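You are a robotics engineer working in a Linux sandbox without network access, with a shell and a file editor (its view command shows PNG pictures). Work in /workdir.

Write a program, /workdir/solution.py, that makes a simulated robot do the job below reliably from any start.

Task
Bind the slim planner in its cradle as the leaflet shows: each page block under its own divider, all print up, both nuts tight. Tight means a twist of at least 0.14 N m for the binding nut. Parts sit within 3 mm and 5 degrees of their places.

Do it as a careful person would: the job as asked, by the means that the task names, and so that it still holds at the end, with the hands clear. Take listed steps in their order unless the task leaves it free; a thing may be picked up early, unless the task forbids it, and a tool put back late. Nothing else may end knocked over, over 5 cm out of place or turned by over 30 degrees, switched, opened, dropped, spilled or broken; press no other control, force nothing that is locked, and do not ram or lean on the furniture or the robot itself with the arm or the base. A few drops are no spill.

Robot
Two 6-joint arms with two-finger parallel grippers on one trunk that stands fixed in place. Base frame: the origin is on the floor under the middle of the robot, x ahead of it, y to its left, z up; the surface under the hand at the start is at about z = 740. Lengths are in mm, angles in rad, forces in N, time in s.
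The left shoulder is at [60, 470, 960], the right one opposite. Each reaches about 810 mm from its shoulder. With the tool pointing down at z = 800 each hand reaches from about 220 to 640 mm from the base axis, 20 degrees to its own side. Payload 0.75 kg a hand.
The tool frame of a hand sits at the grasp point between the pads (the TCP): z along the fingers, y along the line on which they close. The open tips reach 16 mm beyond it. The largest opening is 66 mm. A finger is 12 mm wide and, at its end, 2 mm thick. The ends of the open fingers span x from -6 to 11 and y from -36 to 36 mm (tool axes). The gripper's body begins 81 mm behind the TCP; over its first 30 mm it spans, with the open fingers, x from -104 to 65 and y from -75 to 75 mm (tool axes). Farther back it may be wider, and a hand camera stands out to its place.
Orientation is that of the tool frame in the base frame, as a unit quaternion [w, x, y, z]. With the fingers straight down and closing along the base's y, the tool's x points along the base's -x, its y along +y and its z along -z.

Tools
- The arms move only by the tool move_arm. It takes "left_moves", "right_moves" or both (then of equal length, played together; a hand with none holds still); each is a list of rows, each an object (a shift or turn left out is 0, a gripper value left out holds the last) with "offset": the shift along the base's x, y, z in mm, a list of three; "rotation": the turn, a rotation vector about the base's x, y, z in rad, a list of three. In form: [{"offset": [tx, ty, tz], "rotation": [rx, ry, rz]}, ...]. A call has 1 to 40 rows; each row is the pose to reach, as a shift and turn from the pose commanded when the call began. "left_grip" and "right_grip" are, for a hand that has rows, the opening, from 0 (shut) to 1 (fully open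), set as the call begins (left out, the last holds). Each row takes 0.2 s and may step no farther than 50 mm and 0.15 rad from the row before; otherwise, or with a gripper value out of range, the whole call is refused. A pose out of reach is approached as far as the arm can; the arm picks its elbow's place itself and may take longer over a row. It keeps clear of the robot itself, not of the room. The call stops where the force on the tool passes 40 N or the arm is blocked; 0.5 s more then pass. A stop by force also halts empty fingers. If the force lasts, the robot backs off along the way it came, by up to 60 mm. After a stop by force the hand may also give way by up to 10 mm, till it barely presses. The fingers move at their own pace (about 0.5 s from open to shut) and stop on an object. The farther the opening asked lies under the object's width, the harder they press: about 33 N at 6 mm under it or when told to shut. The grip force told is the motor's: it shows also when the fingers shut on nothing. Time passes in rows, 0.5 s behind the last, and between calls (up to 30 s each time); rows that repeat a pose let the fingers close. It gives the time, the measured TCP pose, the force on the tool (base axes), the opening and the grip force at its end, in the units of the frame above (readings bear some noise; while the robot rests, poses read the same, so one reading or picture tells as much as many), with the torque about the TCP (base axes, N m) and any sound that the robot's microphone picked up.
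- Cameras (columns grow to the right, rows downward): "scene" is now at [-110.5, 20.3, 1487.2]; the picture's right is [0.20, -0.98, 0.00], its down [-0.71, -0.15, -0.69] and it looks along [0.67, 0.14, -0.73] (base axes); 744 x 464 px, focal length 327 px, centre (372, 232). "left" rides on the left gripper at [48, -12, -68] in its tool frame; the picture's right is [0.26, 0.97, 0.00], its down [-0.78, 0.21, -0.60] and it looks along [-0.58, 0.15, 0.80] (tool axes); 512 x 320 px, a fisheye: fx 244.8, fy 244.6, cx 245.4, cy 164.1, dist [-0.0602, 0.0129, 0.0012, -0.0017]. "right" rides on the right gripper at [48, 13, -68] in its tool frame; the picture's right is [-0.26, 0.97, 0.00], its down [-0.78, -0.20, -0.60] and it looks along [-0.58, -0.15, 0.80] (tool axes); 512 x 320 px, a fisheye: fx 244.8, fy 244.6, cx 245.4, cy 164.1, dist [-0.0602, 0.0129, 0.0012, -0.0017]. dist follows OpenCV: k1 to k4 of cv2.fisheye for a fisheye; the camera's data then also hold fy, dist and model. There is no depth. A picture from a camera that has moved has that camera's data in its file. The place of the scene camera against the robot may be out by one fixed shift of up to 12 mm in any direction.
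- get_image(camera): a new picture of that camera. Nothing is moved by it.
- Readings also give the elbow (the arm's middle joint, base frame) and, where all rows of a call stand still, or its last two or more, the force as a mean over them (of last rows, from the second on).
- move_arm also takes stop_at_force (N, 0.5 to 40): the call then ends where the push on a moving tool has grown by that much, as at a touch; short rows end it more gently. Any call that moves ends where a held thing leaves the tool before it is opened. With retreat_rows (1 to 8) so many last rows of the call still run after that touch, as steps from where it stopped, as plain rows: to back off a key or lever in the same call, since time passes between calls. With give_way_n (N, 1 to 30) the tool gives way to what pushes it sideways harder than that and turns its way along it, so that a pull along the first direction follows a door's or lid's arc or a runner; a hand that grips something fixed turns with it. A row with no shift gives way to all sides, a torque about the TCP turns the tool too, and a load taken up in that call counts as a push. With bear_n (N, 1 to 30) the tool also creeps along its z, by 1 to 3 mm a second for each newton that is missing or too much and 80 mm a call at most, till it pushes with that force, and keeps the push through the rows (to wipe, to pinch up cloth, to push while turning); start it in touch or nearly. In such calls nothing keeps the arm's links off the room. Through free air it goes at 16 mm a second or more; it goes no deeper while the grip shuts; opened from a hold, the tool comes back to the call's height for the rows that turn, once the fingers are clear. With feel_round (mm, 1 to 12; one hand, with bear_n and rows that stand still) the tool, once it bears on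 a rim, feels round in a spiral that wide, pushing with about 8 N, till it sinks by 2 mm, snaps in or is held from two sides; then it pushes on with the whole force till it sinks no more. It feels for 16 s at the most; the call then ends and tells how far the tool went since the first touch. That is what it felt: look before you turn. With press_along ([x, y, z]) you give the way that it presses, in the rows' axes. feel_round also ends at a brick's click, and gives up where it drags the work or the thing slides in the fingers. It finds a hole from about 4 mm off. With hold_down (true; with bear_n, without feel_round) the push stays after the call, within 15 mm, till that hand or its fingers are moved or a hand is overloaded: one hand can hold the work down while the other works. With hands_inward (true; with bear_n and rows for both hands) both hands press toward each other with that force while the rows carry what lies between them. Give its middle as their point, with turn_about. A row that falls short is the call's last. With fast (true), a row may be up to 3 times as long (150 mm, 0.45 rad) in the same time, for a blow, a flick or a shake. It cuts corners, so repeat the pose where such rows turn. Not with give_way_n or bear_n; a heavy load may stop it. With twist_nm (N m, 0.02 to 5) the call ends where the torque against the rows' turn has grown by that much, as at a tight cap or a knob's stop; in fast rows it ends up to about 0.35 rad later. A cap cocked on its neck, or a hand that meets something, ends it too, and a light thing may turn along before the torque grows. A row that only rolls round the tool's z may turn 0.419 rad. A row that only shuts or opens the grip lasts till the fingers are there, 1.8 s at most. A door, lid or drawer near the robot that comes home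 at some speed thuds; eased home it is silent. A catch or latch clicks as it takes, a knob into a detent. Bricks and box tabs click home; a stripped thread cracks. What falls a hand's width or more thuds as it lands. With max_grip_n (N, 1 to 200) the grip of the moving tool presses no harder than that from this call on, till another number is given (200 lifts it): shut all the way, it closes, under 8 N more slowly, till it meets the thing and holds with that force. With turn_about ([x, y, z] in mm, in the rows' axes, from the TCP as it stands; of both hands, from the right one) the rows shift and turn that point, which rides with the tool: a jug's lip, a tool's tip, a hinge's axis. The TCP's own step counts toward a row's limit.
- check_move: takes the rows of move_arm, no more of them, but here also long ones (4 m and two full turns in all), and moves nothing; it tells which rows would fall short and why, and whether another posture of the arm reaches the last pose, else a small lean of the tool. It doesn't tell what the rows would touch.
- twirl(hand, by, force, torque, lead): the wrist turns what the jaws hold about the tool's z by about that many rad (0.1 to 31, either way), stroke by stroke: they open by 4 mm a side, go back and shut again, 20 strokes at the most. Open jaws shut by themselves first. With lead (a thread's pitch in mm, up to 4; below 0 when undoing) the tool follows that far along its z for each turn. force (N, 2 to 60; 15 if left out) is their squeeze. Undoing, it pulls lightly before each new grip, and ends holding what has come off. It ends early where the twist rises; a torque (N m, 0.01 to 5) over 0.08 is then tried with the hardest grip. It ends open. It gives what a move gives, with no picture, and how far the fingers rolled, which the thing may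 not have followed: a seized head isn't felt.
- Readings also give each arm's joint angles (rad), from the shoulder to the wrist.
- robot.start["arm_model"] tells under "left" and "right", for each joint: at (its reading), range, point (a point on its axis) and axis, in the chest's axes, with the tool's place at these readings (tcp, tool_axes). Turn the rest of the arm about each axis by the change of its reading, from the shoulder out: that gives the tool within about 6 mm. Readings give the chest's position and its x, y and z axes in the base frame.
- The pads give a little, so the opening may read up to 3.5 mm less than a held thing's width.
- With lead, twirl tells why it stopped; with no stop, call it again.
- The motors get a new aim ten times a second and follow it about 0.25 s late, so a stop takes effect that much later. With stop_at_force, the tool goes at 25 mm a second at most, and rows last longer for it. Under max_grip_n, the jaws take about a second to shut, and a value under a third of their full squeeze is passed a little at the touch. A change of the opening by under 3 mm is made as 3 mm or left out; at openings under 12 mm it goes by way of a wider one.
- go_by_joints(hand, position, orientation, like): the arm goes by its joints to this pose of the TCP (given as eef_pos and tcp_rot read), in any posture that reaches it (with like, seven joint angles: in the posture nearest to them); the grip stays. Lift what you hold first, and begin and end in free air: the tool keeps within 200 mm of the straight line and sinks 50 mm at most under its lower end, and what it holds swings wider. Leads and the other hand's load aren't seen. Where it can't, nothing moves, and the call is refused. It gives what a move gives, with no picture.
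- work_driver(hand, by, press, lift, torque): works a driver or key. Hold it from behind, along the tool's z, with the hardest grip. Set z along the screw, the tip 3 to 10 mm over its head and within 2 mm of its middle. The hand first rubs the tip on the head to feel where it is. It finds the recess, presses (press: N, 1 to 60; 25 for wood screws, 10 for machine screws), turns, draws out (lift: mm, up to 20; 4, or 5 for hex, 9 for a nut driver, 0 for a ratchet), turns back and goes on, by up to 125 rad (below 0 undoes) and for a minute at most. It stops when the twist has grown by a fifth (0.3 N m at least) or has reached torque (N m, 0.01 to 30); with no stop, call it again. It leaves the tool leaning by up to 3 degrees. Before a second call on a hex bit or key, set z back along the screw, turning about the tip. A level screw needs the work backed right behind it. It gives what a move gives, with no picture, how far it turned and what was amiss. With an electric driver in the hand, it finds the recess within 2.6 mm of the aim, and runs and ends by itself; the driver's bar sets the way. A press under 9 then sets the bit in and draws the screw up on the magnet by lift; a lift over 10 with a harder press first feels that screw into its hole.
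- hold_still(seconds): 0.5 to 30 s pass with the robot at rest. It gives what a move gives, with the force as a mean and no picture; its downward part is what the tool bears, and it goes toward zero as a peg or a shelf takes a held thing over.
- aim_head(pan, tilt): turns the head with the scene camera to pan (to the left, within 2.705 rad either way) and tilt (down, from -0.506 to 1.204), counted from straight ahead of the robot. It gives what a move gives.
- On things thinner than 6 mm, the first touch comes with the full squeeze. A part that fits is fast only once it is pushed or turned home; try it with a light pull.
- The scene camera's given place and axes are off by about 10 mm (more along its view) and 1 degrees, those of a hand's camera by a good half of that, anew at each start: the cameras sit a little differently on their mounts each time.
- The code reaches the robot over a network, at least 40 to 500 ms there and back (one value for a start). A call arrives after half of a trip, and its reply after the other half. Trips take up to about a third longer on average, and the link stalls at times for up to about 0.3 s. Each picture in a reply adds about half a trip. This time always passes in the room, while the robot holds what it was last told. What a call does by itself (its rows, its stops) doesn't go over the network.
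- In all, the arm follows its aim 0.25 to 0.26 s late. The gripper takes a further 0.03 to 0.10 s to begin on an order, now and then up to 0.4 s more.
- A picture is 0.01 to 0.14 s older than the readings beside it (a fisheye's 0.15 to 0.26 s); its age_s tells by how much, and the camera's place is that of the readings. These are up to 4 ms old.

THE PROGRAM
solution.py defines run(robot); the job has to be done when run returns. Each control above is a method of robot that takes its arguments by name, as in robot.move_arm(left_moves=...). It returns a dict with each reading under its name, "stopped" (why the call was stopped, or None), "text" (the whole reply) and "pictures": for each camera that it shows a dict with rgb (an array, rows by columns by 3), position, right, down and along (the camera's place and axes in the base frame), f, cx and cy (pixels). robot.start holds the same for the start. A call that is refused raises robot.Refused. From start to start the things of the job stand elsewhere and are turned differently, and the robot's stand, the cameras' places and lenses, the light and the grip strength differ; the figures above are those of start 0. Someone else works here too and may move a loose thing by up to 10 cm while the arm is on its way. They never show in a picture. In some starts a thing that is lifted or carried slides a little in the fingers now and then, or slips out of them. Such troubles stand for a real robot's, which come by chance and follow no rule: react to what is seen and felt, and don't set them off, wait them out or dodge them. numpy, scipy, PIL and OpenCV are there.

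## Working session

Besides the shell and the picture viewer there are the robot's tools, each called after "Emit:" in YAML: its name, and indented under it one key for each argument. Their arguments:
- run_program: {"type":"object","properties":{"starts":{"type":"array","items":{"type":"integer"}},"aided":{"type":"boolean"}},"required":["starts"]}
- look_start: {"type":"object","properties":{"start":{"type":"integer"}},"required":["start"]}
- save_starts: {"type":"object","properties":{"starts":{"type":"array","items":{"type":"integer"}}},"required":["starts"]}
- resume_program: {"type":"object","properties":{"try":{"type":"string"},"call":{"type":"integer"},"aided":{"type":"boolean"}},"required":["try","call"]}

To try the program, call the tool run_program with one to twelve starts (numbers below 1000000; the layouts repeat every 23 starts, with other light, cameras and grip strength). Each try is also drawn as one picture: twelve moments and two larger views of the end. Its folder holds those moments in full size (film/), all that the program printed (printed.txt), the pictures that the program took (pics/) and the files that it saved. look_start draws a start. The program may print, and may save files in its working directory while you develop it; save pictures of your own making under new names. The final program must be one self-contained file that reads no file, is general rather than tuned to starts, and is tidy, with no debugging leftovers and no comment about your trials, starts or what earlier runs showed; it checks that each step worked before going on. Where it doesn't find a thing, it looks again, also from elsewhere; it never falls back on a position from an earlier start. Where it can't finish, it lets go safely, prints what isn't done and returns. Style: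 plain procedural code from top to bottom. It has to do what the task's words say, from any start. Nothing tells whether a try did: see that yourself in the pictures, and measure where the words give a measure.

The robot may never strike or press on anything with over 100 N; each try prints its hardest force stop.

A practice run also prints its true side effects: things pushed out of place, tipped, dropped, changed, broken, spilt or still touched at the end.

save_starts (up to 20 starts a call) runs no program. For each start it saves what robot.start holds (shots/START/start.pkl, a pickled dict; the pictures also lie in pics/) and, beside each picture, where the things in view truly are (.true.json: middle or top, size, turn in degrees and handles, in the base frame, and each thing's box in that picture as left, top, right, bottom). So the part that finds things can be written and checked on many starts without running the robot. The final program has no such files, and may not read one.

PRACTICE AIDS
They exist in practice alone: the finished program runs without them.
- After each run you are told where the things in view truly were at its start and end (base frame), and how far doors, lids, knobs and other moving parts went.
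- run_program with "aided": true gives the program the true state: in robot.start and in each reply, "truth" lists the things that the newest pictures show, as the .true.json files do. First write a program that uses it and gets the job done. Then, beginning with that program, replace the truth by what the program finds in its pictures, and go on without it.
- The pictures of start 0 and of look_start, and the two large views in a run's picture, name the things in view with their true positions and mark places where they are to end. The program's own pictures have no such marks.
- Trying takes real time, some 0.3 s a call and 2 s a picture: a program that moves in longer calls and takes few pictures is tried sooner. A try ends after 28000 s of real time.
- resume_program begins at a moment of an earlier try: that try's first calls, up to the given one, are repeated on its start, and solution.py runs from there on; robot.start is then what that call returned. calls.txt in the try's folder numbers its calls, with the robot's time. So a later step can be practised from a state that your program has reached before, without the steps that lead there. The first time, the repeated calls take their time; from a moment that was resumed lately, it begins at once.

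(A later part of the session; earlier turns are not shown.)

View /workdir/m.png

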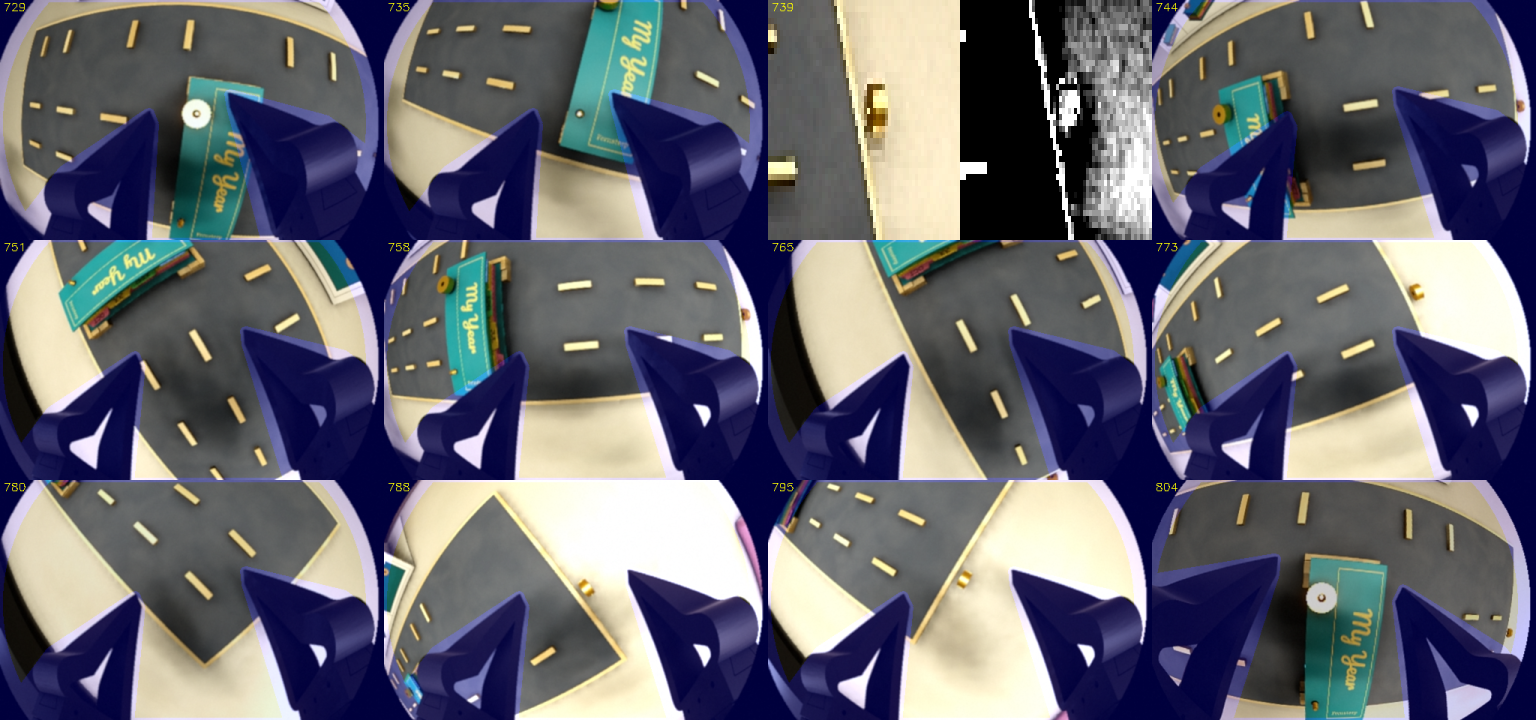

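```bash
cd /workdir && wc -l src/*.py dev/hooks.py dev/lib.py && cat src/a_geom.py src/b_arm.py
```

```text
   79 src/a_geom.py
  207 src/b_arm.py
  426 src/c_sight.py
  133 src/d_setup.py
  457 src/e_sheets.py
  298 src/f_nuts.py
   60 src/g_job.py
  124 dev/hooks.py
   43 dev/lib.py
 1827 total
import itertools
from types import SimpleNamespace

import cv2
import numpy as np
from scipy.ndimage import gaussian_filter1d, map_coordinates
from scipy.optimize import least_squares
from scipy.spatial.transform import Rotation


class Trouble(Exception):
    """A step did not work out; the text tells which."""


# ---------------------------------------------------------------- poses (4 x 4, mm and rad)

def shift(x=0.0, y=0.0, z=0.0):
    pose = np.eye(4)
    pose[:3, 3] = x, y, z
    return pose


def turn(axis, angle):
    """A turn about the x, y or z axis."""
    i = 'xyz'.index(axis)
    j, k = (i + 1) % 3, (i + 2) % 3
    pose = np.eye(4)
    pose[j, j] = pose[k, k] = np.cos(angle)
    pose[k, j] = np.sin(angle)
    pose[j, k] = -pose[k, j]
    return pose


def twist(six):
    """The pose for a shift and a rotation vector."""
    pose = shift(*six[:3])
    pose[:3, :3] = Rotation.from_rotvec(six[3:6]).as_matrix()
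    return pose


def inverse(pose):
    back = np.eye(4)
    back[:3, :3] = pose[:3, :3].T
    back[:3, 3] = -pose[:3, :3].T @ pose[:3, 3]
    return back


def apply(pose, points):
    return np.asarray(points, float) @ pose[:3, :3].T + pose[:3, 3]


def gap(goal, pose):
    """The shift and the rotation vector that lead from pose to goal."""
    rotation = Rotation.from_matrix(goal[:3, :3] @ pose[:3, :3].T).as_rotvec()
    return np.r_[goal[:3, 3] - pose[:3, 3], rotation]


def heading(pose):
    return np.arctan2(pose[1, 0], pose[0, 0])


def tilt(pose):
    return np.arccos(np.clip(pose[2, 2], -1, 1))


def level(pose):
    """The pose without its tilt."""
    return shift(*pose[:3, 3]) @ turn('z', heading(pose))


def at_height(pose, z):
    return shift(z=z - pose[2, 3]) @ pose


def leaning(pitch, roll=0.0):
    """Fingers down and leaning ahead (+x) by pitch, closing along y, with the camera ahead of them."""
    return turn('x', roll) @ turn('y', -pitch) @ turn('x', np.pi)


# ---------------------------------------------------------------- the arms

UPPER_ARM, FOREARM, HAND = (59.5, 300.0), 300.0, 199.8
FULL_OPENING = 66.0
JOINT_LOW = np.array([-3.0, -1.7, 0.36, -2.9, 0.12, -2.98])
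JOINT_HIGH = np.array([3.0, 1.22, 3.0, 2.9, 2.1, 2.98])
JOINT_SCATTER = np.array([0.8, 2.0, 2.5, 2.0, 2.5, 2.5]) / 1000
JOINT_SETS = [np.flatnonzero(used) for used in itertools.product((0, 1), repeat=6) if any(used)]


def make_arm(robot, name):
    side = 1 if name == 'left' else -1
    shoulder = np.add(robot.start['arm_model'][name]['point'][1], robot.start['chest position'])
    right, along = np.array([0.2562 * side, 0.9666, 0.0]), np.array([-0.577, 0.153 * side, 0.802])
    mount = shift(47.8, -12.3 * side, -67.7)
    mount[:3, :3] = Rotation.from_matrix(np.c_[right, np.cross(along, right), along]).as_matrix()
    arm = SimpleNamespace(robot=robot, name=name, side=side, shoulder=shoulder, mount=mount, zero=np.zeros(6), source=None)
    take_reading(arm, robot.start)
    arm.aim = arm.joints.copy()
    return arm


def forward(arm, joints):
    """The tool's pose at these joint angles, and the pose of each joint's axis (along its z)."""
    waist = shift(*arm.shoulder) @ turn('z', -arm.side * joints[0])
    upper = waist @ turn('y', joints[1])
    fore = upper @ shift(UPPER_ARM[0], 0, UPPER_ARM[1]) @ turn('y', joints[2])
    wrist = fore @ shift(z=FOREARM) @ turn('z', -arm.side * joints[3])
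    hand = wrist @ turn('y', joints[4])
    tool = hand @ turn('z', -arm.side * joints[5]) @ shift(z=HAND)
    axes = [-arm.side * waist[:3, 2], upper[:3, 1], fore[:3, 1], -arm.side * wrist[:3, 2], hand[:3, 1],
            -arm.side * tool[:3, 2]]
    return tool, np.array(axes), np.array([link[:3, 3] for link in (waist, upper, fore, wrist, hand, hand)])


def jacobian(arm, joints, point):
    """How a point that rides with the tool shifts, and the tool turns, with each joint."""
    _, axes, pivots = forward(arm, joints)
    return np.c_[np.cross(axes, point - pivots), axes].T


def joints_for(arm, tool):
    """The joint readings at which the tool truly has this pose, or None if it is out of reach."""
    out = apply(tool, [0, 0, -HAND]) - arm.shoulder
    upper, span = np.hypot(*UPPER_ARM), np.linalg.norm(out)
    if not 100 < span < upper + FOREARM:
        return None
    bearing, slope = np.arctan2(out[1], out[0]), np.arctan2(np.hypot(out[0], out[1]), out[2])
    shoulder = slope - np.arccos((upper ** 2 + span ** 2 - FOREARM ** 2) / (2 * upper * span)) - np.arctan2(*UPPER_ARM)
    fore = slope + np.arccos((FOREARM ** 2 + span ** 2 - upper ** 2) / (2 * FOREARM * span))
    wrist = (inverse(turn('z', bearing) @ turn('y', fore)) @ tool)[:3, :3]
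    swivel, bend, roll = np.arctan2(wrist[1, 2], wrist[0, 2]), np.arccos(wrist[2, 2]), np.arctan2(wrist[2, 1], -wrist[2, 0])
    joints = np.array([-arm.side * bearing, shoulder, fore - shoulder, -arm.side * swivel, bend, -arm.side * roll])
    joints -= arm.zero
    return joints if (joints > JOINT_LOW).all() and (joints < JOINT_HIGH).all() else None


def joints_within_reach(arm, tool):
    joints = None if tool is None else joints_for(arm, tool)
    if joints is None:
        raise Trouble(f'a place is out of the reach of the {arm.name} arm')
    return joints


def in_reach(arm, tool, spare=0.12):
    """Whether the arm gets there with so many rad to spare in every joint."""
    joints = joints_for(arm, tool)
    return joints is not None and (joints > JOINT_LOW + spare).all() and (joints < JOINT_HIGH - spare).all()


def take_reading(arm, reply):
    """Keeps the opening, and the joint angles refined by the finer reading of the tool's pose."""
    joints = np.delete(reply[arm.name + '_joint angles'], 2)
    read = shift(*reply[arm.name + '_eef_pos'])
    read[:3, :3] = Rotation.from_quat(np.roll(reply[arm.name + '_tcp_rot'], -1)).as_matrix()
    weight = np.array([0.01, 0.01, 0.01, 1, 1, 1])
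    slope = jacobian(arm, joints, read[:3, 3]) * weight[:, None]
    arm.joints = joints + np.linalg.solve(slope.T @ slope + np.eye(6), slope.T @ (gap(read, forward(arm, joints)[0]) * weight))
    arm.opening = reply[arm.name + '_grip_width']
    arm.reply = reply


def tool_pose(arm):
    return forward(arm, arm.joints + arm.zero)[0]


def friction_lead(arm, joints, way):
    """How far each motor's aim must lie from its joint to move it this way (1, -1; 0 to leave it at rest)."""
    sag = 4.4e-5 * np.linalg.norm((forward(arm, joints)[0][:3, 3] - arm.shoulder)[:2])
    middle = np.array([0.0, -sag - 0.001, -0.008, 0.0, 0.0, 0.0])
    return middle + way * np.array([0.002, sag - 0.002, 0.006, 0.003, 0.004, 0.004])


def order(arm, control, **arguments):
    """Calls one of the robot's controls and keeps this arm's readings."""
    try:
        take_reading(arm, getattr(arm.robot, control)(**arguments))
    except arm.robot.Refused as refusal:
        raise Trouble(f'the robot refused a move ({refusal})') from None
    return arm.reply


def send(arm, aims, **options):
    """Plays a list of motor aims (joint angles) as rows, in as many calls as that takes."""
    poses, last = [], arm.aim
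    for aim in aims:
        step = gap(forward(arm, aim)[0], forward(arm, last)[0])
        count = int(max(np.linalg.norm(step[:3]) / 42, np.linalg.norm(step[3:]) / 0.142, np.abs(aim - last).max() / 0.3)) + 1
        poses += [last + (aim - last) * (i + 1) / count for i in range(count)]
        last = aim
    for first in range(0, len(poses), 21):
        batch, start = poses[first:first + 21], forward(arm, arm.aim)[0]
        steps = [gap(forward(arm, aim)[0], start) for aim in batch]
        rows = [{'offset': step[:3].tolist(), 'rotation': step[3:].tolist()} for step in steps]
        reply = order(arm, 'move_arm', **{arm.name + '_moves': rows}, **options)
        arm.aim = batch[-1]
        if reply['stopped'] or 'out of reach' in reply['text']:
            arm.aim = arm.joints.copy()
            raise Trouble(f"the {arm.name} arm did not get through: {reply['stopped'] or 'out of reach'}")


def aims_along(arm, path, share=1.0):
    """The aims that take the joints along a path, each led by its friction the way that it is going, once that has been taken up."""
    ways = share * np.clip(np.diff(path, axis=0) / 0.002, -1, 1)
    aims = [joints + friction_lead(arm, joints, way) for joints, way in zip(path, [0.8 * ways[0], *ways])]
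    return aims + aims[-1:]


def follow(arm, path):
    send(arm, aims_along(arm, [arm.joints, *path]))


def travel(arm, goal, step=35.0):
    """Moves the tool to a pose with the wrist in a straight line, turning it the way round that its joints allow."""
    start, end = tool_pose(arm), joints_within_reach(arm, goal)
    wrists = apply(start, [0, 0, -HAND]), apply(goal, [0, 0, -HAND])
    leans = [turn('z', -heading(pose)) @ shift(*-pose[:3, 3]) @ pose for pose in (start, goal)]
    lean = gap(leans[1], leans[0])
    short = (heading(goal) - heading(start) + np.pi) % (2 * np.pi) - np.pi
    for swing in (short, short - 2 * np.pi * np.sign(short)):
        count = int(max(np.linalg.norm(wrists[1] - wrists[0]) / step, np.hypot(swing, np.linalg.norm(lean)) / 0.11)) + 1
        path = [joints_for(arm, shift(*wrists[0] + share * (wrists[1] - wrists[0])) @ turn('z', heading(start) + share * swing)
                           @ twist(share * lean) @ leans[0] @ shift(z=HAND)) for share in np.arange(1, count + 1) / count]
        path = [joints for joints in path if joints is not None]
        if np.abs(np.diff([arm.joints] + path, axis=0)).max() < 1.0:
            return follow(arm, path)
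    follow(arm, np.linspace(arm.joints, end, int(np.abs(end - arm.joints).max() / 0.08) + 2)[1:])


def nudge(arm, error, point, weight):
    """One small correction, made with those joints that are likely to leave the least weighted error."""
    slope, wanted, best = weight @ jacobian(arm, arm.joints + arm.zero, point), weight @ error, None
    for used in JOINT_SETS:
        part = slope[:, used]
        step = np.linalg.solve(part.T @ part + np.eye(len(used)) * 100, part.T @ wanted)
        left = np.sum((wanted - part @ step) ** 2) + np.sum((part * JOINT_SCATTER[used]) ** 2) + 100 * step @ step
        if best is None or left < best[0]:
            best = left, used, step
    step = np.zeros(6)
    step[best[1]] = best[2]
    move_joints(arm, step)


def move_joints(arm, step):
    """Moves some joints a little while the others stay at rest."""
    way = np.sign(step)
    lead, present = friction_lead(arm, arm.joints, way), arm.aim - arm.joints
    lead += way * np.clip(way * (present - lead), 0, 0.012)
    send(arm, [arm.joints + step + lead] * 2)


def settle(arm, goal, tolerance, held=np.eye(4), tries=10, on_arc=False):
    """Corrects until what is held at this place in the tool lies within tolerance (across, height, tilt, heading) of goal.

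    With on_arc, it may stand higher or lower along the arc on which the shoulder alone moves it."""
    weight = np.diag(1 / np.array(tolerance)[[0, 0, 1, 2, 2, 3]])
    if on_arc:
        arc = jacobian(arm, arm.joints + arm.zero, goal[:3, 3])[:3, 1]
        weight[:2, 2] = -arc[:2] / arc[2] / tolerance[0]
    for attempt in range(tries + 1):
        now = tool_pose(arm) @ held
        error = gap(goal, now)
        if np.hypot(*(weight @ error)[:2]) < 1 and np.abs(weight @ error).max() < 1:
            return True
        if attempt < tries:
            nudge(arm, error, now[:3, 3], weight)
    return False


def grip_order(arm, opening, force=200):
    return {arm.name + '_grip': min(opening / FULL_OPENING, 1.0), 'max_grip_n': force}


def set_grip(arm, opening, force=200, wait=3):
    """Opens or shuts the fingers to so many mm while the arm rests."""
    send(arm, [arm.joints + friction_lead(arm, arm.joints, 0)] * wait, **grip_order(arm, opening, force))


def jump(arm, goal):
    """Goes to a pose in free air by its joints, which also makes the motors' aim known exactly."""
    aim = joints_within_reach(arm, goal)
    pose = forward(arm, aim)[0]
    orientation = np.roll(Rotation.from_matrix(pose[:3, :3]).as_quat(), 1)
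    order(arm, 'go_by_joints', hand=arm.name, position=pose[:3, 3].tolist(), orientation=orientation.tolist(),
          like=np.insert(aim, 2, 0).tolist())
    arm.aim = aim
```

```bash
cd /workdir && cat src/c_sight.py
```

```text
# ---------------------------------------------------------------- pictures

HUES = dict(pink=(353, 22, 0.28), yellow=(50, 14, 0.52), green=(106, 28, 0.3), teal=(173, 20, 0.38), blue=(212, 16, 0.27))
PAINTS = dict(pink=(230, 100, 120), yellow=(250, 210, 40), green=(80, 190, 60), teal=(20, 130, 115), blue=(90, 150, 220))
FINGER_HULL = np.array([[-1.2, 0, 15.6], [8.6, 0, 15.6], [8.6, 2, 15.6], [-1.2, 2, 15.6], [-9, 2, -6], [-18, 3, -40],
                        [-20, 3, -75], [13, 0, -40], [15, -1, -75], [14, 13, -10], [24, 26, -40], [26, 40, -75]])


def project(view, points):
    """The pixels of points given in the camera's axes."""
    lens = view.lens
    if 'dist' not in lens:
        return points[..., :2] / np.maximum(points[..., 2:], 1) * lens['f'] + [lens['cx'], lens['cy']]
    radius = np.hypot(points[..., 0], points[..., 1]) + 1e-9
    angle = np.arctan2(radius, points[..., 2])
    bent = angle * np.polyval([*lens['dist'][::-1], 1], np.minimum(angle, 1.5) ** 2)
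    return points[..., :2] * (bent / radius)[..., None] * [lens['f'], lens['fy']] + [lens['cx'], lens['cy']]


def sample(image, pixels):
    return map_coordinates(image, [pixels[..., 1], pixels[..., 0]], order=1, cval=0.0)


def colour_map(rgb, colour):
    """How much (0 to 1) each pixel has this colour."""
    hue, saturation, _ = cv2.split(cv2.cvtColor(cv2.GaussianBlur(rgb, (0, 0), 0.7) / 255, cv2.COLOR_RGB2HSV))
    red, green, blue = cv2.split(rgb)
    brightest, dullest = np.max([red, green, blue], axis=0), np.min([red, green, blue], axis=0)
    if colour == 'white':
        return np.clip((dullest - 110) / 50, 0, 1) * (saturation < 0.27)
    if colour == 'brass':
        deep = np.clip((saturation - 0.62) / 0.15, 0, 1) * (np.abs(hue - 38) < 26) * (brightest > 25)
        shining = np.clip((hue - 41) / 4, 0, 1) * (hue < 70) * (saturation > 0.3) * (brightest > 170)
        return np.max([deep, shining, np.clip((np.minimum(red, green) - 225) / 15, 0, 1)], axis=0)
    middle, spread, least = HUES[colour]
    strength = (brightest - dullest) * (np.abs((hue - middle + 180) % 360 - 180) < spread) * (saturation > least)
    return np.minimum(strength / np.maximum(cv2.dilate(cv2.blur(strength, (3, 3)), np.ones((11, 11))), 30), 1)


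def make_view(picture, camera):
    """A picture with its camera's pose, its map of brass, and the map of where it shows the room."""
    rgb = np.asarray(picture['rgb'], np.float32)
    clear = np.zeros(rgb.shape[:2], np.float32)
    clear[3:-3, 3:-3] = 1
    return SimpleNamespace(lens=picture, rgb=rgb, camera=camera, clear=clear, brass=colour_map(rgb, 'brass'))


def look(arm):
    """A view from a hand's camera once that has come to rest, with the fingers and the lens's rim masked."""
    order(arm, 'hold_still', seconds=0.5)
    view = make_view(arm.robot.get_image(camera=arm.name)['pictures'][arm.name], tool_pose(arm) @ arm.mount)
    view.arm, view.joints, view.opening = arm, arm.joints.copy(), arm.opening
    mask_fingers(view)
    return view


def mask_fingers(view):
    rows, columns = np.indices(view.clear.shape)
    view.clear[np.hypot(columns - view.lens['cx'], rows - view.lens['cy']) > 242] = 0
    for side in (-1, 1):
        corners = apply(inverse(view.arm.mount), (FINGER_HULL + [0, view.opening / 2, 0]) * [1, side, 1])
        outline = cv2.convexHull(np.round(project(view, corners)).astype(np.int32))
        cv2.fillPoly(view.clear, [outline], 0)
        cv2.polylines(view.clear, [outline], True, 0, 7)


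# ---------------------------------------------------------------- fitting outlines to edges

def find_edges(view, image, pose, points, along, outward, window, least):
    """Where a grey image falls, or a coloured one changes, most steeply across an outline, given in the camera's axes by pose.

    Gives the pixels, the directions across the outline, and which of the points were found."""
    pixels = project(view, apply(pose, points))
    tangent = project(view, apply(pose, points + 0.1 * along)) - pixels
    across = tangent[:, ::-1] * [1, -1] / (np.linalg.norm(tangent, axis=1, keepdims=True) + 1e-9)
    across *= np.sign(np.sum(across * (project(view, apply(pose, points + 0.1 * outward)) - pixels), axis=1))[:, None]
    steps = np.arange(-window - 3, window + 3.01, 0.25)
    profiles = [sample(layer, pixels[:, None] + across[:, None] * steps[:, None]) for layer in np.atleast_3d(image).transpose(2, 0, 1)]
    fall = -4 * gaussian_filter1d(profiles, 3, axis=2, order=1, mode='nearest')
    fall = fall[0] if len(fall) == 1 else np.linalg.norm(fall, axis=0)
    each, peak = np.arange(len(points)), fall[:, 12:-12].argmax(axis=1) + 12
    before, top, after = fall[each, peak - 1], fall[each, peak], fall[each, peak + 1]
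    found = (top > least) & (top >= before) & (top >= after)
    finer = np.clip((after - before) / (2 * (2 * top - before - after) + 1e-9), -1, 1)
    return pixels + across * (steps[peak] + finer / 4)[:, None], across, found


def misses(view, pose, points, edges, across):
    return np.sum((edges - project(view, apply(pose, points))) * across, axis=1)


def solve(residuals, start, sigma, soft, rounds=6):
    """Robust least squares, with the unknowns held to about sigma round zero.

    Gives the unknowns, the residuals, and the information that the residuals hold on the unknowns."""
    unknowns, sigma = np.array(start, float), np.array(sigma, float)
    for _ in range(rounds):
        now = residuals(unknowns)
        slope = np.array([residuals(unknowns + 1e-5 * unit) - now for unit in np.eye(len(sigma))]).T / 1e-5
        weighted = slope / (1 + (now / soft) ** 2)[:, None]
        information = weighted.T @ slope
        unknowns -= np.linalg.solve(information + np.diag(sigma ** -2), weighted.T @ now + unknowns / sigma ** 2)
    return unknowns, residuals(unknowns), information


def finger_outline(opening):
    """Points on the fingers' outline as the hand's camera sees it, with their directions along it and outward."""
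    rows = [([x, 0, 15.6], [1, 0, 0], [0, 0, 1]) for x in np.linspace(1.3, 6.1, 4)]
    rows += [([-1.2 - 0.36 * t, 0.1 * t, 15.6 - t], [-0.36, 0.1, -1], [-1, -0.3, 0]) for t in np.arange(2, 26, 2)]
    rows += [([8.6 + 0.2 * t, 1.96 + 0.43 * t, 15.6 - t], [0.2, 0.43, -1], [0.5, 1, 0.5]) for t in np.arange(2, 20, 1.5)]
    one = np.array(rows, float)
    one[:, 0, 1] += opening / 2
    return np.concatenate([one, one * [1, -1, 1]]).transpose(1, 0, 2)


def fit_mount(arm, views):
    """Finds how the camera sits on the hand from views of the fingers at several openings; tells whether it did."""
    outlines = [finger_outline(view.opening) for view in views]
    images = [-view.rgb.mean(axis=2) for view in views]
    best = None
    for start in itertools.product((0, -6, 6), (0, -6, 6), (0, -8, 8)):
        change = np.r_[start, 0, 0, 0]
        for window in (16, 10, 5, 2.5):
            edges = [find_edges(view, image, inverse(arm.mount @ twist(change)), *outline, window, 12)
                     for view, image, outline in zip(views, images, outlines)]

            def residuals(six):
                pose = inverse(arm.mount @ twist(six))
                return np.concatenate([misses(view, pose, outline[0], pixels, across)[found] / 0.5
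                                       for view, outline, (pixels, across, found) in zip(views, outlines, edges)])

            change, left, information = solve(residuals, change, [8] * 3 + [0.01] * 3, window / 3)
        share = np.sum(np.abs(left) < 1.2) / sum(len(outline[0]) for outline in outlines)
        if best is None or share > best[0]:
            best = share, change, information
        if share > 0.8:
            break
    if best[0] < 0.6:
        return False
    arm.finger_fit = arm.mount = arm.mount @ twist(best[1])
    arm.finger_weight = weigher(best[2], [0.1] * 3 + [0.0005] * 3, [8] * 3 + [0.01] * 3)
    return True


def weigher(information, floor, ceiling):
    """The matrix that turns errors into standard deviations, which are kept between floor and ceiling."""
    spread = np.linalg.inv(information + np.diag(np.power(ceiling, -2.0))) + np.diag(np.square(floor))
    return np.linalg.inv(np.linalg.cholesky(spread))


# ---------------------------------------------------------------- the sheets
# A sheet's pose lies in the middle of its printed face, with x along it and y toward its holes.

POST_SPAN, HOLE_RADIUS, POST_HEIGHT = 100.0, 3.25, 48.0
PAGE = (-71.0, 61.0, -24.2, 10.8)
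TAB_LENGTH, TAB_WIDTH = 34.0, 8.0


def oblong(left, right, low, high):
    """Points on an oblong's sides, each with its outward direction."""
    rows = [([x, y, 0], [0, out, 0]) for y, out in ((low, -1), (high, 1)) for x in np.arange(left + 4, right - 3.9, 3.5)]
    return rows + [([x, y, 0], [out, 0, 0]) for x, out in ((left, -1), (right, 1)) for y in np.arange(low + 3, high - 2.9, 2.5)]


def make_sheet(name, colour, size, tab=None):
    length, width, thickness = size
    holes = np.array([[x, 21.0 if 'cover' in name else 17.5, 0.0] for x in (-POST_SPAN / 2, POST_SPAN / 2)])
    spokes = [turn('z', angle)[:3, 0] for angle in np.arange(14) * np.pi / 7]
    features = {'rim': oblong(-length / 2, length / 2, -width / 2, width / 2)}
    if tab is not None:
        features['rim'] = [(at, out) for at, out in features['rim'] if out[1] >= 0 or abs(at[0] - tab) > TAB_LENGTH / 2 + 3]
    if 'block' in name:
        features = {'rim': [(at, out) for at, out in features['rim'] if out[1] >= 0], 'page': oblong(*PAGE)}
    if name != 'back cover':
        features['hole'] = [(hole + HOLE_RADIUS * spoke, -spoke) for hole in holes for spoke in spokes]
    points, outward = np.array(sum(features.values(), []), float).transpose(1, 0, 2)
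    kind = np.array([kind for kind, rows in features.items() for _ in rows])
    return SimpleNamespace(name=name, colour=colour, length=length, width=width, thickness=thickness, tab=tab, holes=holes,
                           points=points, outward=outward, kind=kind, pose=None)


def leaflet_order():
    """The sheets from the bottom of the planner to its top."""
    sheets = [make_sheet('back cover', 'teal', (156, 60, 3))]
    for colour, tab in (('pink', -54), ('yellow', -18), ('green', 18), ('blue', 54)):
        sheets += [make_sheet(colour + ' block', colour, (148, 51, 7)), make_sheet(colour + ' divider', colour, (148, 51, 2), tab)]
    return sheets + [make_sheet('front cover', 'teal', (156, 60, 3))]


def pattern(sheet, x, y):
    """How much the sheet's colour, and white, speak for it at these places of its face."""
    beyond = np.maximum(np.abs(x) - sheet.length / 2, np.abs(y) - sheet.width / 2)
    if sheet.tab is not None:
        beyond = np.minimum(beyond, np.maximum(np.abs(x - sheet.tab) - TAB_LENGTH / 2, np.abs(y + sheet.width / 2) - TAB_WIDTH))
    colour = np.clip(-beyond, -1, 1) * (beyond < 9)
    colour[np.hypot(np.abs(x) - POST_SPAN / 2, y - sheet.holes[0, 1]) < HOLE_RADIUS] = -4
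    if 'block' not in sheet.name:
        return {sheet.colour: colour, 'white': np.minimum(colour, 0)}
    page = (x > PAGE[0]) & (x < PAGE[1]) & (y > PAGE[2]) & (y < PAGE[3])
    return {sheet.colour: np.where(page, -0.7, np.where(colour > 0, 2 * colour, colour)), 'white': np.where(page, 0.7, -0.3 * np.abs(colour))}


def search(view, sheet, guess, reach, swing, allowed=None):
    """The level pose within reach (mm) and swing (rad) of guess that suits the sheet's colours best, and how well (0 to 1).

    With allowed, only those places count for which it gives true."""
    cell, half = (2.0, 46) if reach < 150 else (3.0, 31)
    count = int(reach / cell) + half
    x, y = np.meshgrid(*[np.arange(-count, count + 1) * cell] * 2, indexing='ij')
    places = np.stack([x, y, 0 * x], axis=-1) + guess[:3, 3]
    pixels = project(view, apply(inverse(view.camera), places))
    clear = sample(view.clear, pixels) * (allowed(places) if allowed else True)
    middle = np.s_[count - half:count + half + 1, count - half:count + half + 1]
    maps, best = {}, (-np.inf,)
    for angle in heading(guess) + np.linspace(-swing, swing, 2 * int(swing / 0.06) + 1):
        cos, sin = np.cos(angle), np.sin(angle)
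        weights = pattern(sheet, cos * x[middle] + sin * y[middle], cos * y[middle] - sin * x[middle])
        maps = maps or {name: sample(colour_map(view.rgb, name), pixels) * clear for name in weights}
        score = sum(cv2.matchTemplate(maps[name], weight.astype(np.float32), cv2.TM_CCORR) for name, weight in weights.items())
        i, j = np.unravel_index(score.argmax(), score.shape)
        if score[i, j] > best[0]:
            best = score[i, j], i, j, angle, sum(np.maximum(weight, 0) for weight in weights.values())
    score, i, j, angle, wanted = best
    seen = max(np.sum(wanted * clear[i:i + 2 * half + 1, j:j + 2 * half + 1]), 0.45 * wanted.sum())
    return shift(*places[i + half, j + half]) @ turn('z', angle), score / seen


def contrast(view, sheet):
    """An image in which the sheet is bright against its holes and what lies round it."""
    if sheet.name == 'front cover':
        return view.rgb[..., 1] - np.minimum(view.rgb[..., 0], view.rgb[..., 2])
    paint = np.subtract(PAINTS[sheet.colour], np.mean(PAINTS[sheet.colour]))
    return view.rgb @ np.float32(paint / np.linalg.norm(paint))


def fit_sheet(view, sheet, guess, sigma, windows=(9, 5, 3, 2)):
    """Fits the sheet's outline and holes, with its pose held to about sigma (in its own axes) round guess.

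    Gives the pose, the share of the outline in view that agrees, the same for the holes, and the information on the pose."""
    start, change, on_page = inverse(view.camera) @ guess, np.zeros(7), sheet.kind == 'page'
    along = np.cross(sheet.outward, [0, 0, 1])
    layers = [(~on_page, contrast(view, sheet))] + [(on_page, view.rgb.min(axis=2))] * int(on_page.any())
    pixels, across, found = np.zeros((len(along), 2)), np.zeros((len(along), 2)), np.zeros(len(along), bool)
    for window in windows:
        pose = start @ twist(change)
        for own, image in layers:
            pixels[own], across[own], found[own] = find_edges(view, image, pose, sheet.points[own], along[own],
                                                              sheet.outward[own], window, 4)
        expected = project(view, apply(pose, sheet.points))
        flank = -misses(view, pose, sheet.points - [0, 0, sheet.thickness], expected, across)
        shown = (sample(view.clear, expected) > 0.99) & ((flank < 0.7) | (sheet.kind != 'rim'))
        used = shown & found

        def residuals(seven):
            return (misses(view, start @ twist(seven), sheet.points[used], pixels[used], across[used]) - seven[6]) / 0.5

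        change, left, information = solve(residuals, change, [*sigma, 0.3], window / 2.5)
    good = np.zeros(len(used), bool)
    good[used] = np.abs(left) < 1.8
    information = information[:6, :6] - np.outer(information[6, :6], information[6, :6]) / (information[6, 6] + 0.3 ** -2)
    return SimpleNamespace(pose=guess @ twist(change), share=good.sum() / max(shown.sum(), 0.4 * len(shown)),
                           holes=np.sum(good & (sheet.kind == 'hole')) / 28, information=information)


def covers(thing, places, margin=0.0):
    """Which of the places lie over or under a flat, oblong thing."""
    return (np.abs(apply(inverse(thing.pose), places)[..., :2]) < np.add([thing.length / 2, thing.width / 2], margin)).all(axis=-1)


def sight(view, sheet, guess, reach, swing, sigma, allowed=None, least=0.7):
    """Searches for a sheet and fits it, either way round. Gives the fit, or None if the view does not show it well."""
    pose, score = search(view, sheet, guess, reach, swing, allowed)
    if score < 0.35:
        return None
    fits = [fit_sheet(view, sheet, pose @ turn('z', angle), sigma) for angle in (0, np.pi)]
    fit = fits[1] if fits[1].holes > fits[0].holes + 0.3 else fits[0]
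    return fit if fit.share > least else None


def see_mat(view, mat):
    """Brings the pose of the board's dark mat up to date from those of its edges that a view shows close by."""
    points, outward = np.array(oblong(-mat.length / 2, mat.length / 2, -mat.width / 2, mat.width / 2)).transpose(1, 0, 2)
    start, change = inverse(view.camera) @ mat.pose, np.zeros(3)
    for window in (20, 8, 3):
        pose = start @ shift(*change[:2]) @ turn('z', change[2])
        pixels, across, found = find_edges(view, -view.rgb[..., 0], pose, points, np.cross(outward, [0, 0, 1]), outward, window, 12)
        used = found & (sample(view.clear, pixels) > 0.99) & (np.linalg.norm(apply(pose, points), axis=1) < 230)

        def residuals(three):
            return misses(view, start @ shift(*three[:2]) @ turn('z', three[2]), points[used], pixels[used], across[used]) / 1.5

        change, _, _ = solve(residuals, change, [4, 4, 0.01], window / 8)
    mat.pose = mat.pose @ shift(*change[:2]) @ turn('z', change[2])


# ---------------------------------------------------------------- the nuts
# A nut's pose lies in its middle, with z along its bore.

NUT_RADIUS, NUT_HEIGHT, BORE_RADIUS = 10.0, 10.0, 2.5
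SPOKES = np.array([turn('z', angle)[:3, 0] for angle in np.arange(28) * np.pi / 14])


def brass_spots(view, middle, reach, allowed=None):
    """The places within reach of middle where the view shows a patch of brass of a nut's size, the likeliest first."""
    x, y = np.meshgrid(*[np.arange(-reach - 20, reach + 20.1, 2.0)] * 2, indexing='ij')
    places = np.stack([x, y, 0 * x], axis=-1) + middle
    pixels = project(view, apply(inverse(view.camera), places))
    brass = sample(view.brass * view.clear, pixels) * (allowed(places) if allowed else True)
    radius = 2.0 * np.hypot(*np.indices((21, 21)) - 10)
    disc, ring = radius < NUT_RADIUS, (radius > 15) & (radius < 21)
    score = cv2.filter2D(np.float32(brass), -1, disc / disc.sum() - 1.5 * ring / ring.sum())
    peaks = (score > 0.2) & (score == cv2.dilate(score, np.ones((11, 11))))
    return places[peaks][np.argsort(-score[peaks])]


def nut_outline(view, pose):
    """Points on the edges that a nut shows to a view, with their directions along and outward, and which are the bore's."""
    eye = apply(inverse(pose), view.camera[:3, 3])
    up, toward = np.array([0, 0, np.sign(eye[2])]), eye * [1, 1, 0] / np.hypot(*eye[:2])
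    sides = SPOKES[(SPOKES @ eye - NUT_RADIUS) > 0.12 * np.linalg.norm(eye)]
    rings = [(SPOKES, NUT_RADIUS, 1), (sides, NUT_RADIUS, -1), (SPOKES[::2] if abs(eye[2]) > 0.3 * np.linalg.norm(eye) else [], BORE_RADIUS, 1)]
    rows = [(radius * spoke + face * up * NUT_HEIGHT / 2, np.cross(spoke, up), spoke + face * up)
            for spokes, radius, face in rings for spoke in spokes]
    bore = np.arange(len(rows)) >= len(SPOKES) + len(sides)
    if np.hypot(*eye[:2]) > 0.5 * np.linalg.norm(eye):
        angle = np.arccos(NUT_RADIUS / np.hypot(*eye[:2]))
        flanks = [apply(turn('z', side * angle), toward) for side in (-1, 1)]
        rows += [(NUT_RADIUS * flank + z * up, up, flank) for flank in flanks for z in (-2.5, 0, 2.5)]
    return *np.array(rows).transpose(1, 0, 2), np.r_[bore, np.zeros(len(rows) - len(bore), bool)]


def fit_nut(view, guess, sigma, windows=(4, 2.5, 1.5)):
    """Fits a nut's edges, with its pose held to about sigma (in its own axes) round guess.

    Gives the pose, and the share of the edges in view that agrees."""
    start, change, image = inverse(view.camera) @ guess, np.zeros(7), np.dstack([view.rgb, 60 * view.brass])
    for window in windows:
        points, along, outward, bore = nut_outline(view, guess @ twist(change))
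        pixels, across, found = find_edges(view, image, start @ twist(change), points, along, outward, window, 5)
        shown = sample(view.clear, pixels) > 0.99
        used = shown & found

        def residuals(seven):
            return (misses(view, start @ twist(seven), points[used], pixels[used], across[used]) - seven[6] * bore[used]) / 0.5

        change, left, _ = solve(residuals, change, [*sigma, 0.5], window / 2, rounds=4)
    return SimpleNamespace(pose=guess @ twist(change), share=np.sum(np.abs(left) < 1.5) / max(shown.sum(), 0.5 * len(shown)))


def nut_likeness(view, pose):
    """How well (up to 1) the brass in a view fills a nut's silhouette, keeps within it, and leaves its bore dark."""
    camera = inverse(view.camera) @ pose
    rims = [project(view, apply(camera, NUT_RADIUS * SPOKES + [0, 0, z])) for z in (-NUT_HEIGHT / 2, NUT_HEIGHT / 2)]
    hull = cv2.convexHull(np.float32(np.concatenate(rims)))[:, 0]
    middle = hull.mean(axis=0)
    inside, outside = (sample(view.brass, middle + (hull - middle) * scale).mean() for scale in (0.85, 1.2))
    face = np.sign(apply(inverse(pose), view.camera[:3, 3])[2]) * NUT_HEIGHT / 2
    bore, ring = (sample(view.rgb[..., 0], project(view, apply(camera, radius * SPOKES + [0, 0, face]))).mean() for radius in (1.2, 5))
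    return 0.7 * (inside - outside) + 0.3 * (1 - bore / (ring + 1))


def see_nut(view, spot, floor):
    """The pose of a nut near a spot, be it flat, leaning or on edge, on a surface at about this height; or None."""
    ray, guesses = spot - view.camera[:3, 3], []
    for lean, count in ((0, 1), (0.55, 12), (1.05, 12), (np.pi / 2, 12)):
        height = floor + NUT_RADIUS * np.sin(lean) + NUT_HEIGHT / 2 * np.cos(lean)
        middle = shift(*spot + ray * (height - spot[2]) / ray[2])
        turns = [turn('z', angle) @ turn('y', lean) for angle in np.arange(count) * 2 * np.pi / count]
        turns.sort(key=lambda turned: -nut_likeness(view, middle @ turned))
        guesses += [max((shift(x, y) @ middle @ turned for x in (-2, -1, 0, 1, 2) for y in (-2, -1, 0, 1, 2)),
                        key=lambda pose: nut_likeness(view, pose)) for turned in turns[:3]]
    fits = [fit_nut(view, guess, [3, 3, 3, *[0.15 if tilt(guess) else 0.002] * 2, 0.001]) for guess in guesses]
    scores = [fit.share + nut_likeness(view, fit.pose) + 0.1 * (tilt(fit.pose) < 0.05) for fit in fits]
    return fits[np.argmax(scores)].pose if max(scores) > 1.1 else None


def see_tip(view, tip):
    """Where the tip of a post lies, from its brass against the cover within 7 mm of this pose; None if it is not seen."""
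    x, y = np.meshgrid(*[np.arange(-80, 81) * 0.15] * 2, indexing='ij')
    pixels = project(view, apply(inverse(view.camera) @ tip, np.stack([x, y, 0 * x], axis=-1)))
    brass = np.clip(sample(view.rgb[..., 0] - view.rgb[..., 2], pixels) / 45, 0, 1)
    eye, middle = apply(inverse(tip), view.camera[:3, 3]), np.s_[47:-47, 47:-47]
    off_axis = np.min([np.hypot(x[middle] - share * eye[0], y[middle] - share * eye[1]) for share in np.arange(1, 10) / eye[2]], axis=0)
    post, ring = off_axis < BORE_RADIUS, (off_axis > BORE_RADIUS) & (off_axis < 4)
    score = cv2.matchTemplate(brass, np.float32(post / post.sum() - ring / ring.sum()), cv2.TM_CCORR)
    i, j = np.unravel_index(score.argmax(), score.shape)
    return tip @ shift(x[i + 33, j + 33], y[i + 33, j + 33]) if score[i, j] > 0.45 else None


def tip_in_bore(view, nut):
    """How bright the middle of the bore is, a little way down, against the nut's face."""
    def brightness(radius, z):
        return sample(view.rgb[..., 0], project(view, apply(inverse(view.camera) @ nut, radius * SPOKES + [0, 0, z]))).mean()

    return brightness(0.7, 0.5) / brightness(4.5, NUT_HEIGHT / 2)


# ---------------------------------------------------------------- calibration

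def calibrate(arms, sheets, sightings):
    """Fits the joints' zero errors, the cameras' mounts and the sheets' level poses to all sightings (view, sheet, fit)."""
    measured = [(inverse(fit.pose) @ view.camera, weigher(fit.information / 3, [0.2] * 3 + [0.002] * 3, [30] * 3 + [0.3] * 3))
                for view, _, fit in sightings]
    views = list({id(view): view for view, _, _ in sightings}.values())
    starts = [sheet.pose for sheet in sheets]

    def residuals(unknowns):
        errors = []
        for arm, own in zip(arms, unknowns[:12 * len(arms)].reshape(-1, 12)):
            arm.zero, arm.mount = own[:6], arm.finger_fit @ twist(own[6:])
            errors.append(arm.finger_weight @ own[6:])
        for sheet, start, own in zip(sheets, starts, unknowns[12 * len(arms):].reshape(-1, 4)):
            sheet.pose = shift(*own[:3]) @ start @ turn('z', own[3])
        for view in views:
            view.camera = forward(view.arm, view.joints + view.arm.zero)[0] @ view.arm.mount
        for (view, sheet, _), (camera, weight) in zip(sightings, measured):
            error = camera @ inverse(view.camera) @ sheet.pose
            rotation = (error[[2, 0, 1], [1, 2, 0]] - error[[1, 2, 0], [2, 0, 1]]) / 2
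            errors.append(weight @ np.r_[error[:3, 3], rotation])
        return np.concatenate(errors)

    sigma = ([0.06] * 6 + [8] * 3 + [0.02] * 3) * len(arms) + [40, 40, 10, 0.2] * len(sheets)
    unknowns = np.zeros(len(sigma))
    for soft in (100, 10, 2.5):
        unknowns, left, _ = solve(residuals, unknowns, sigma, soft, rounds=3)
    return left
```

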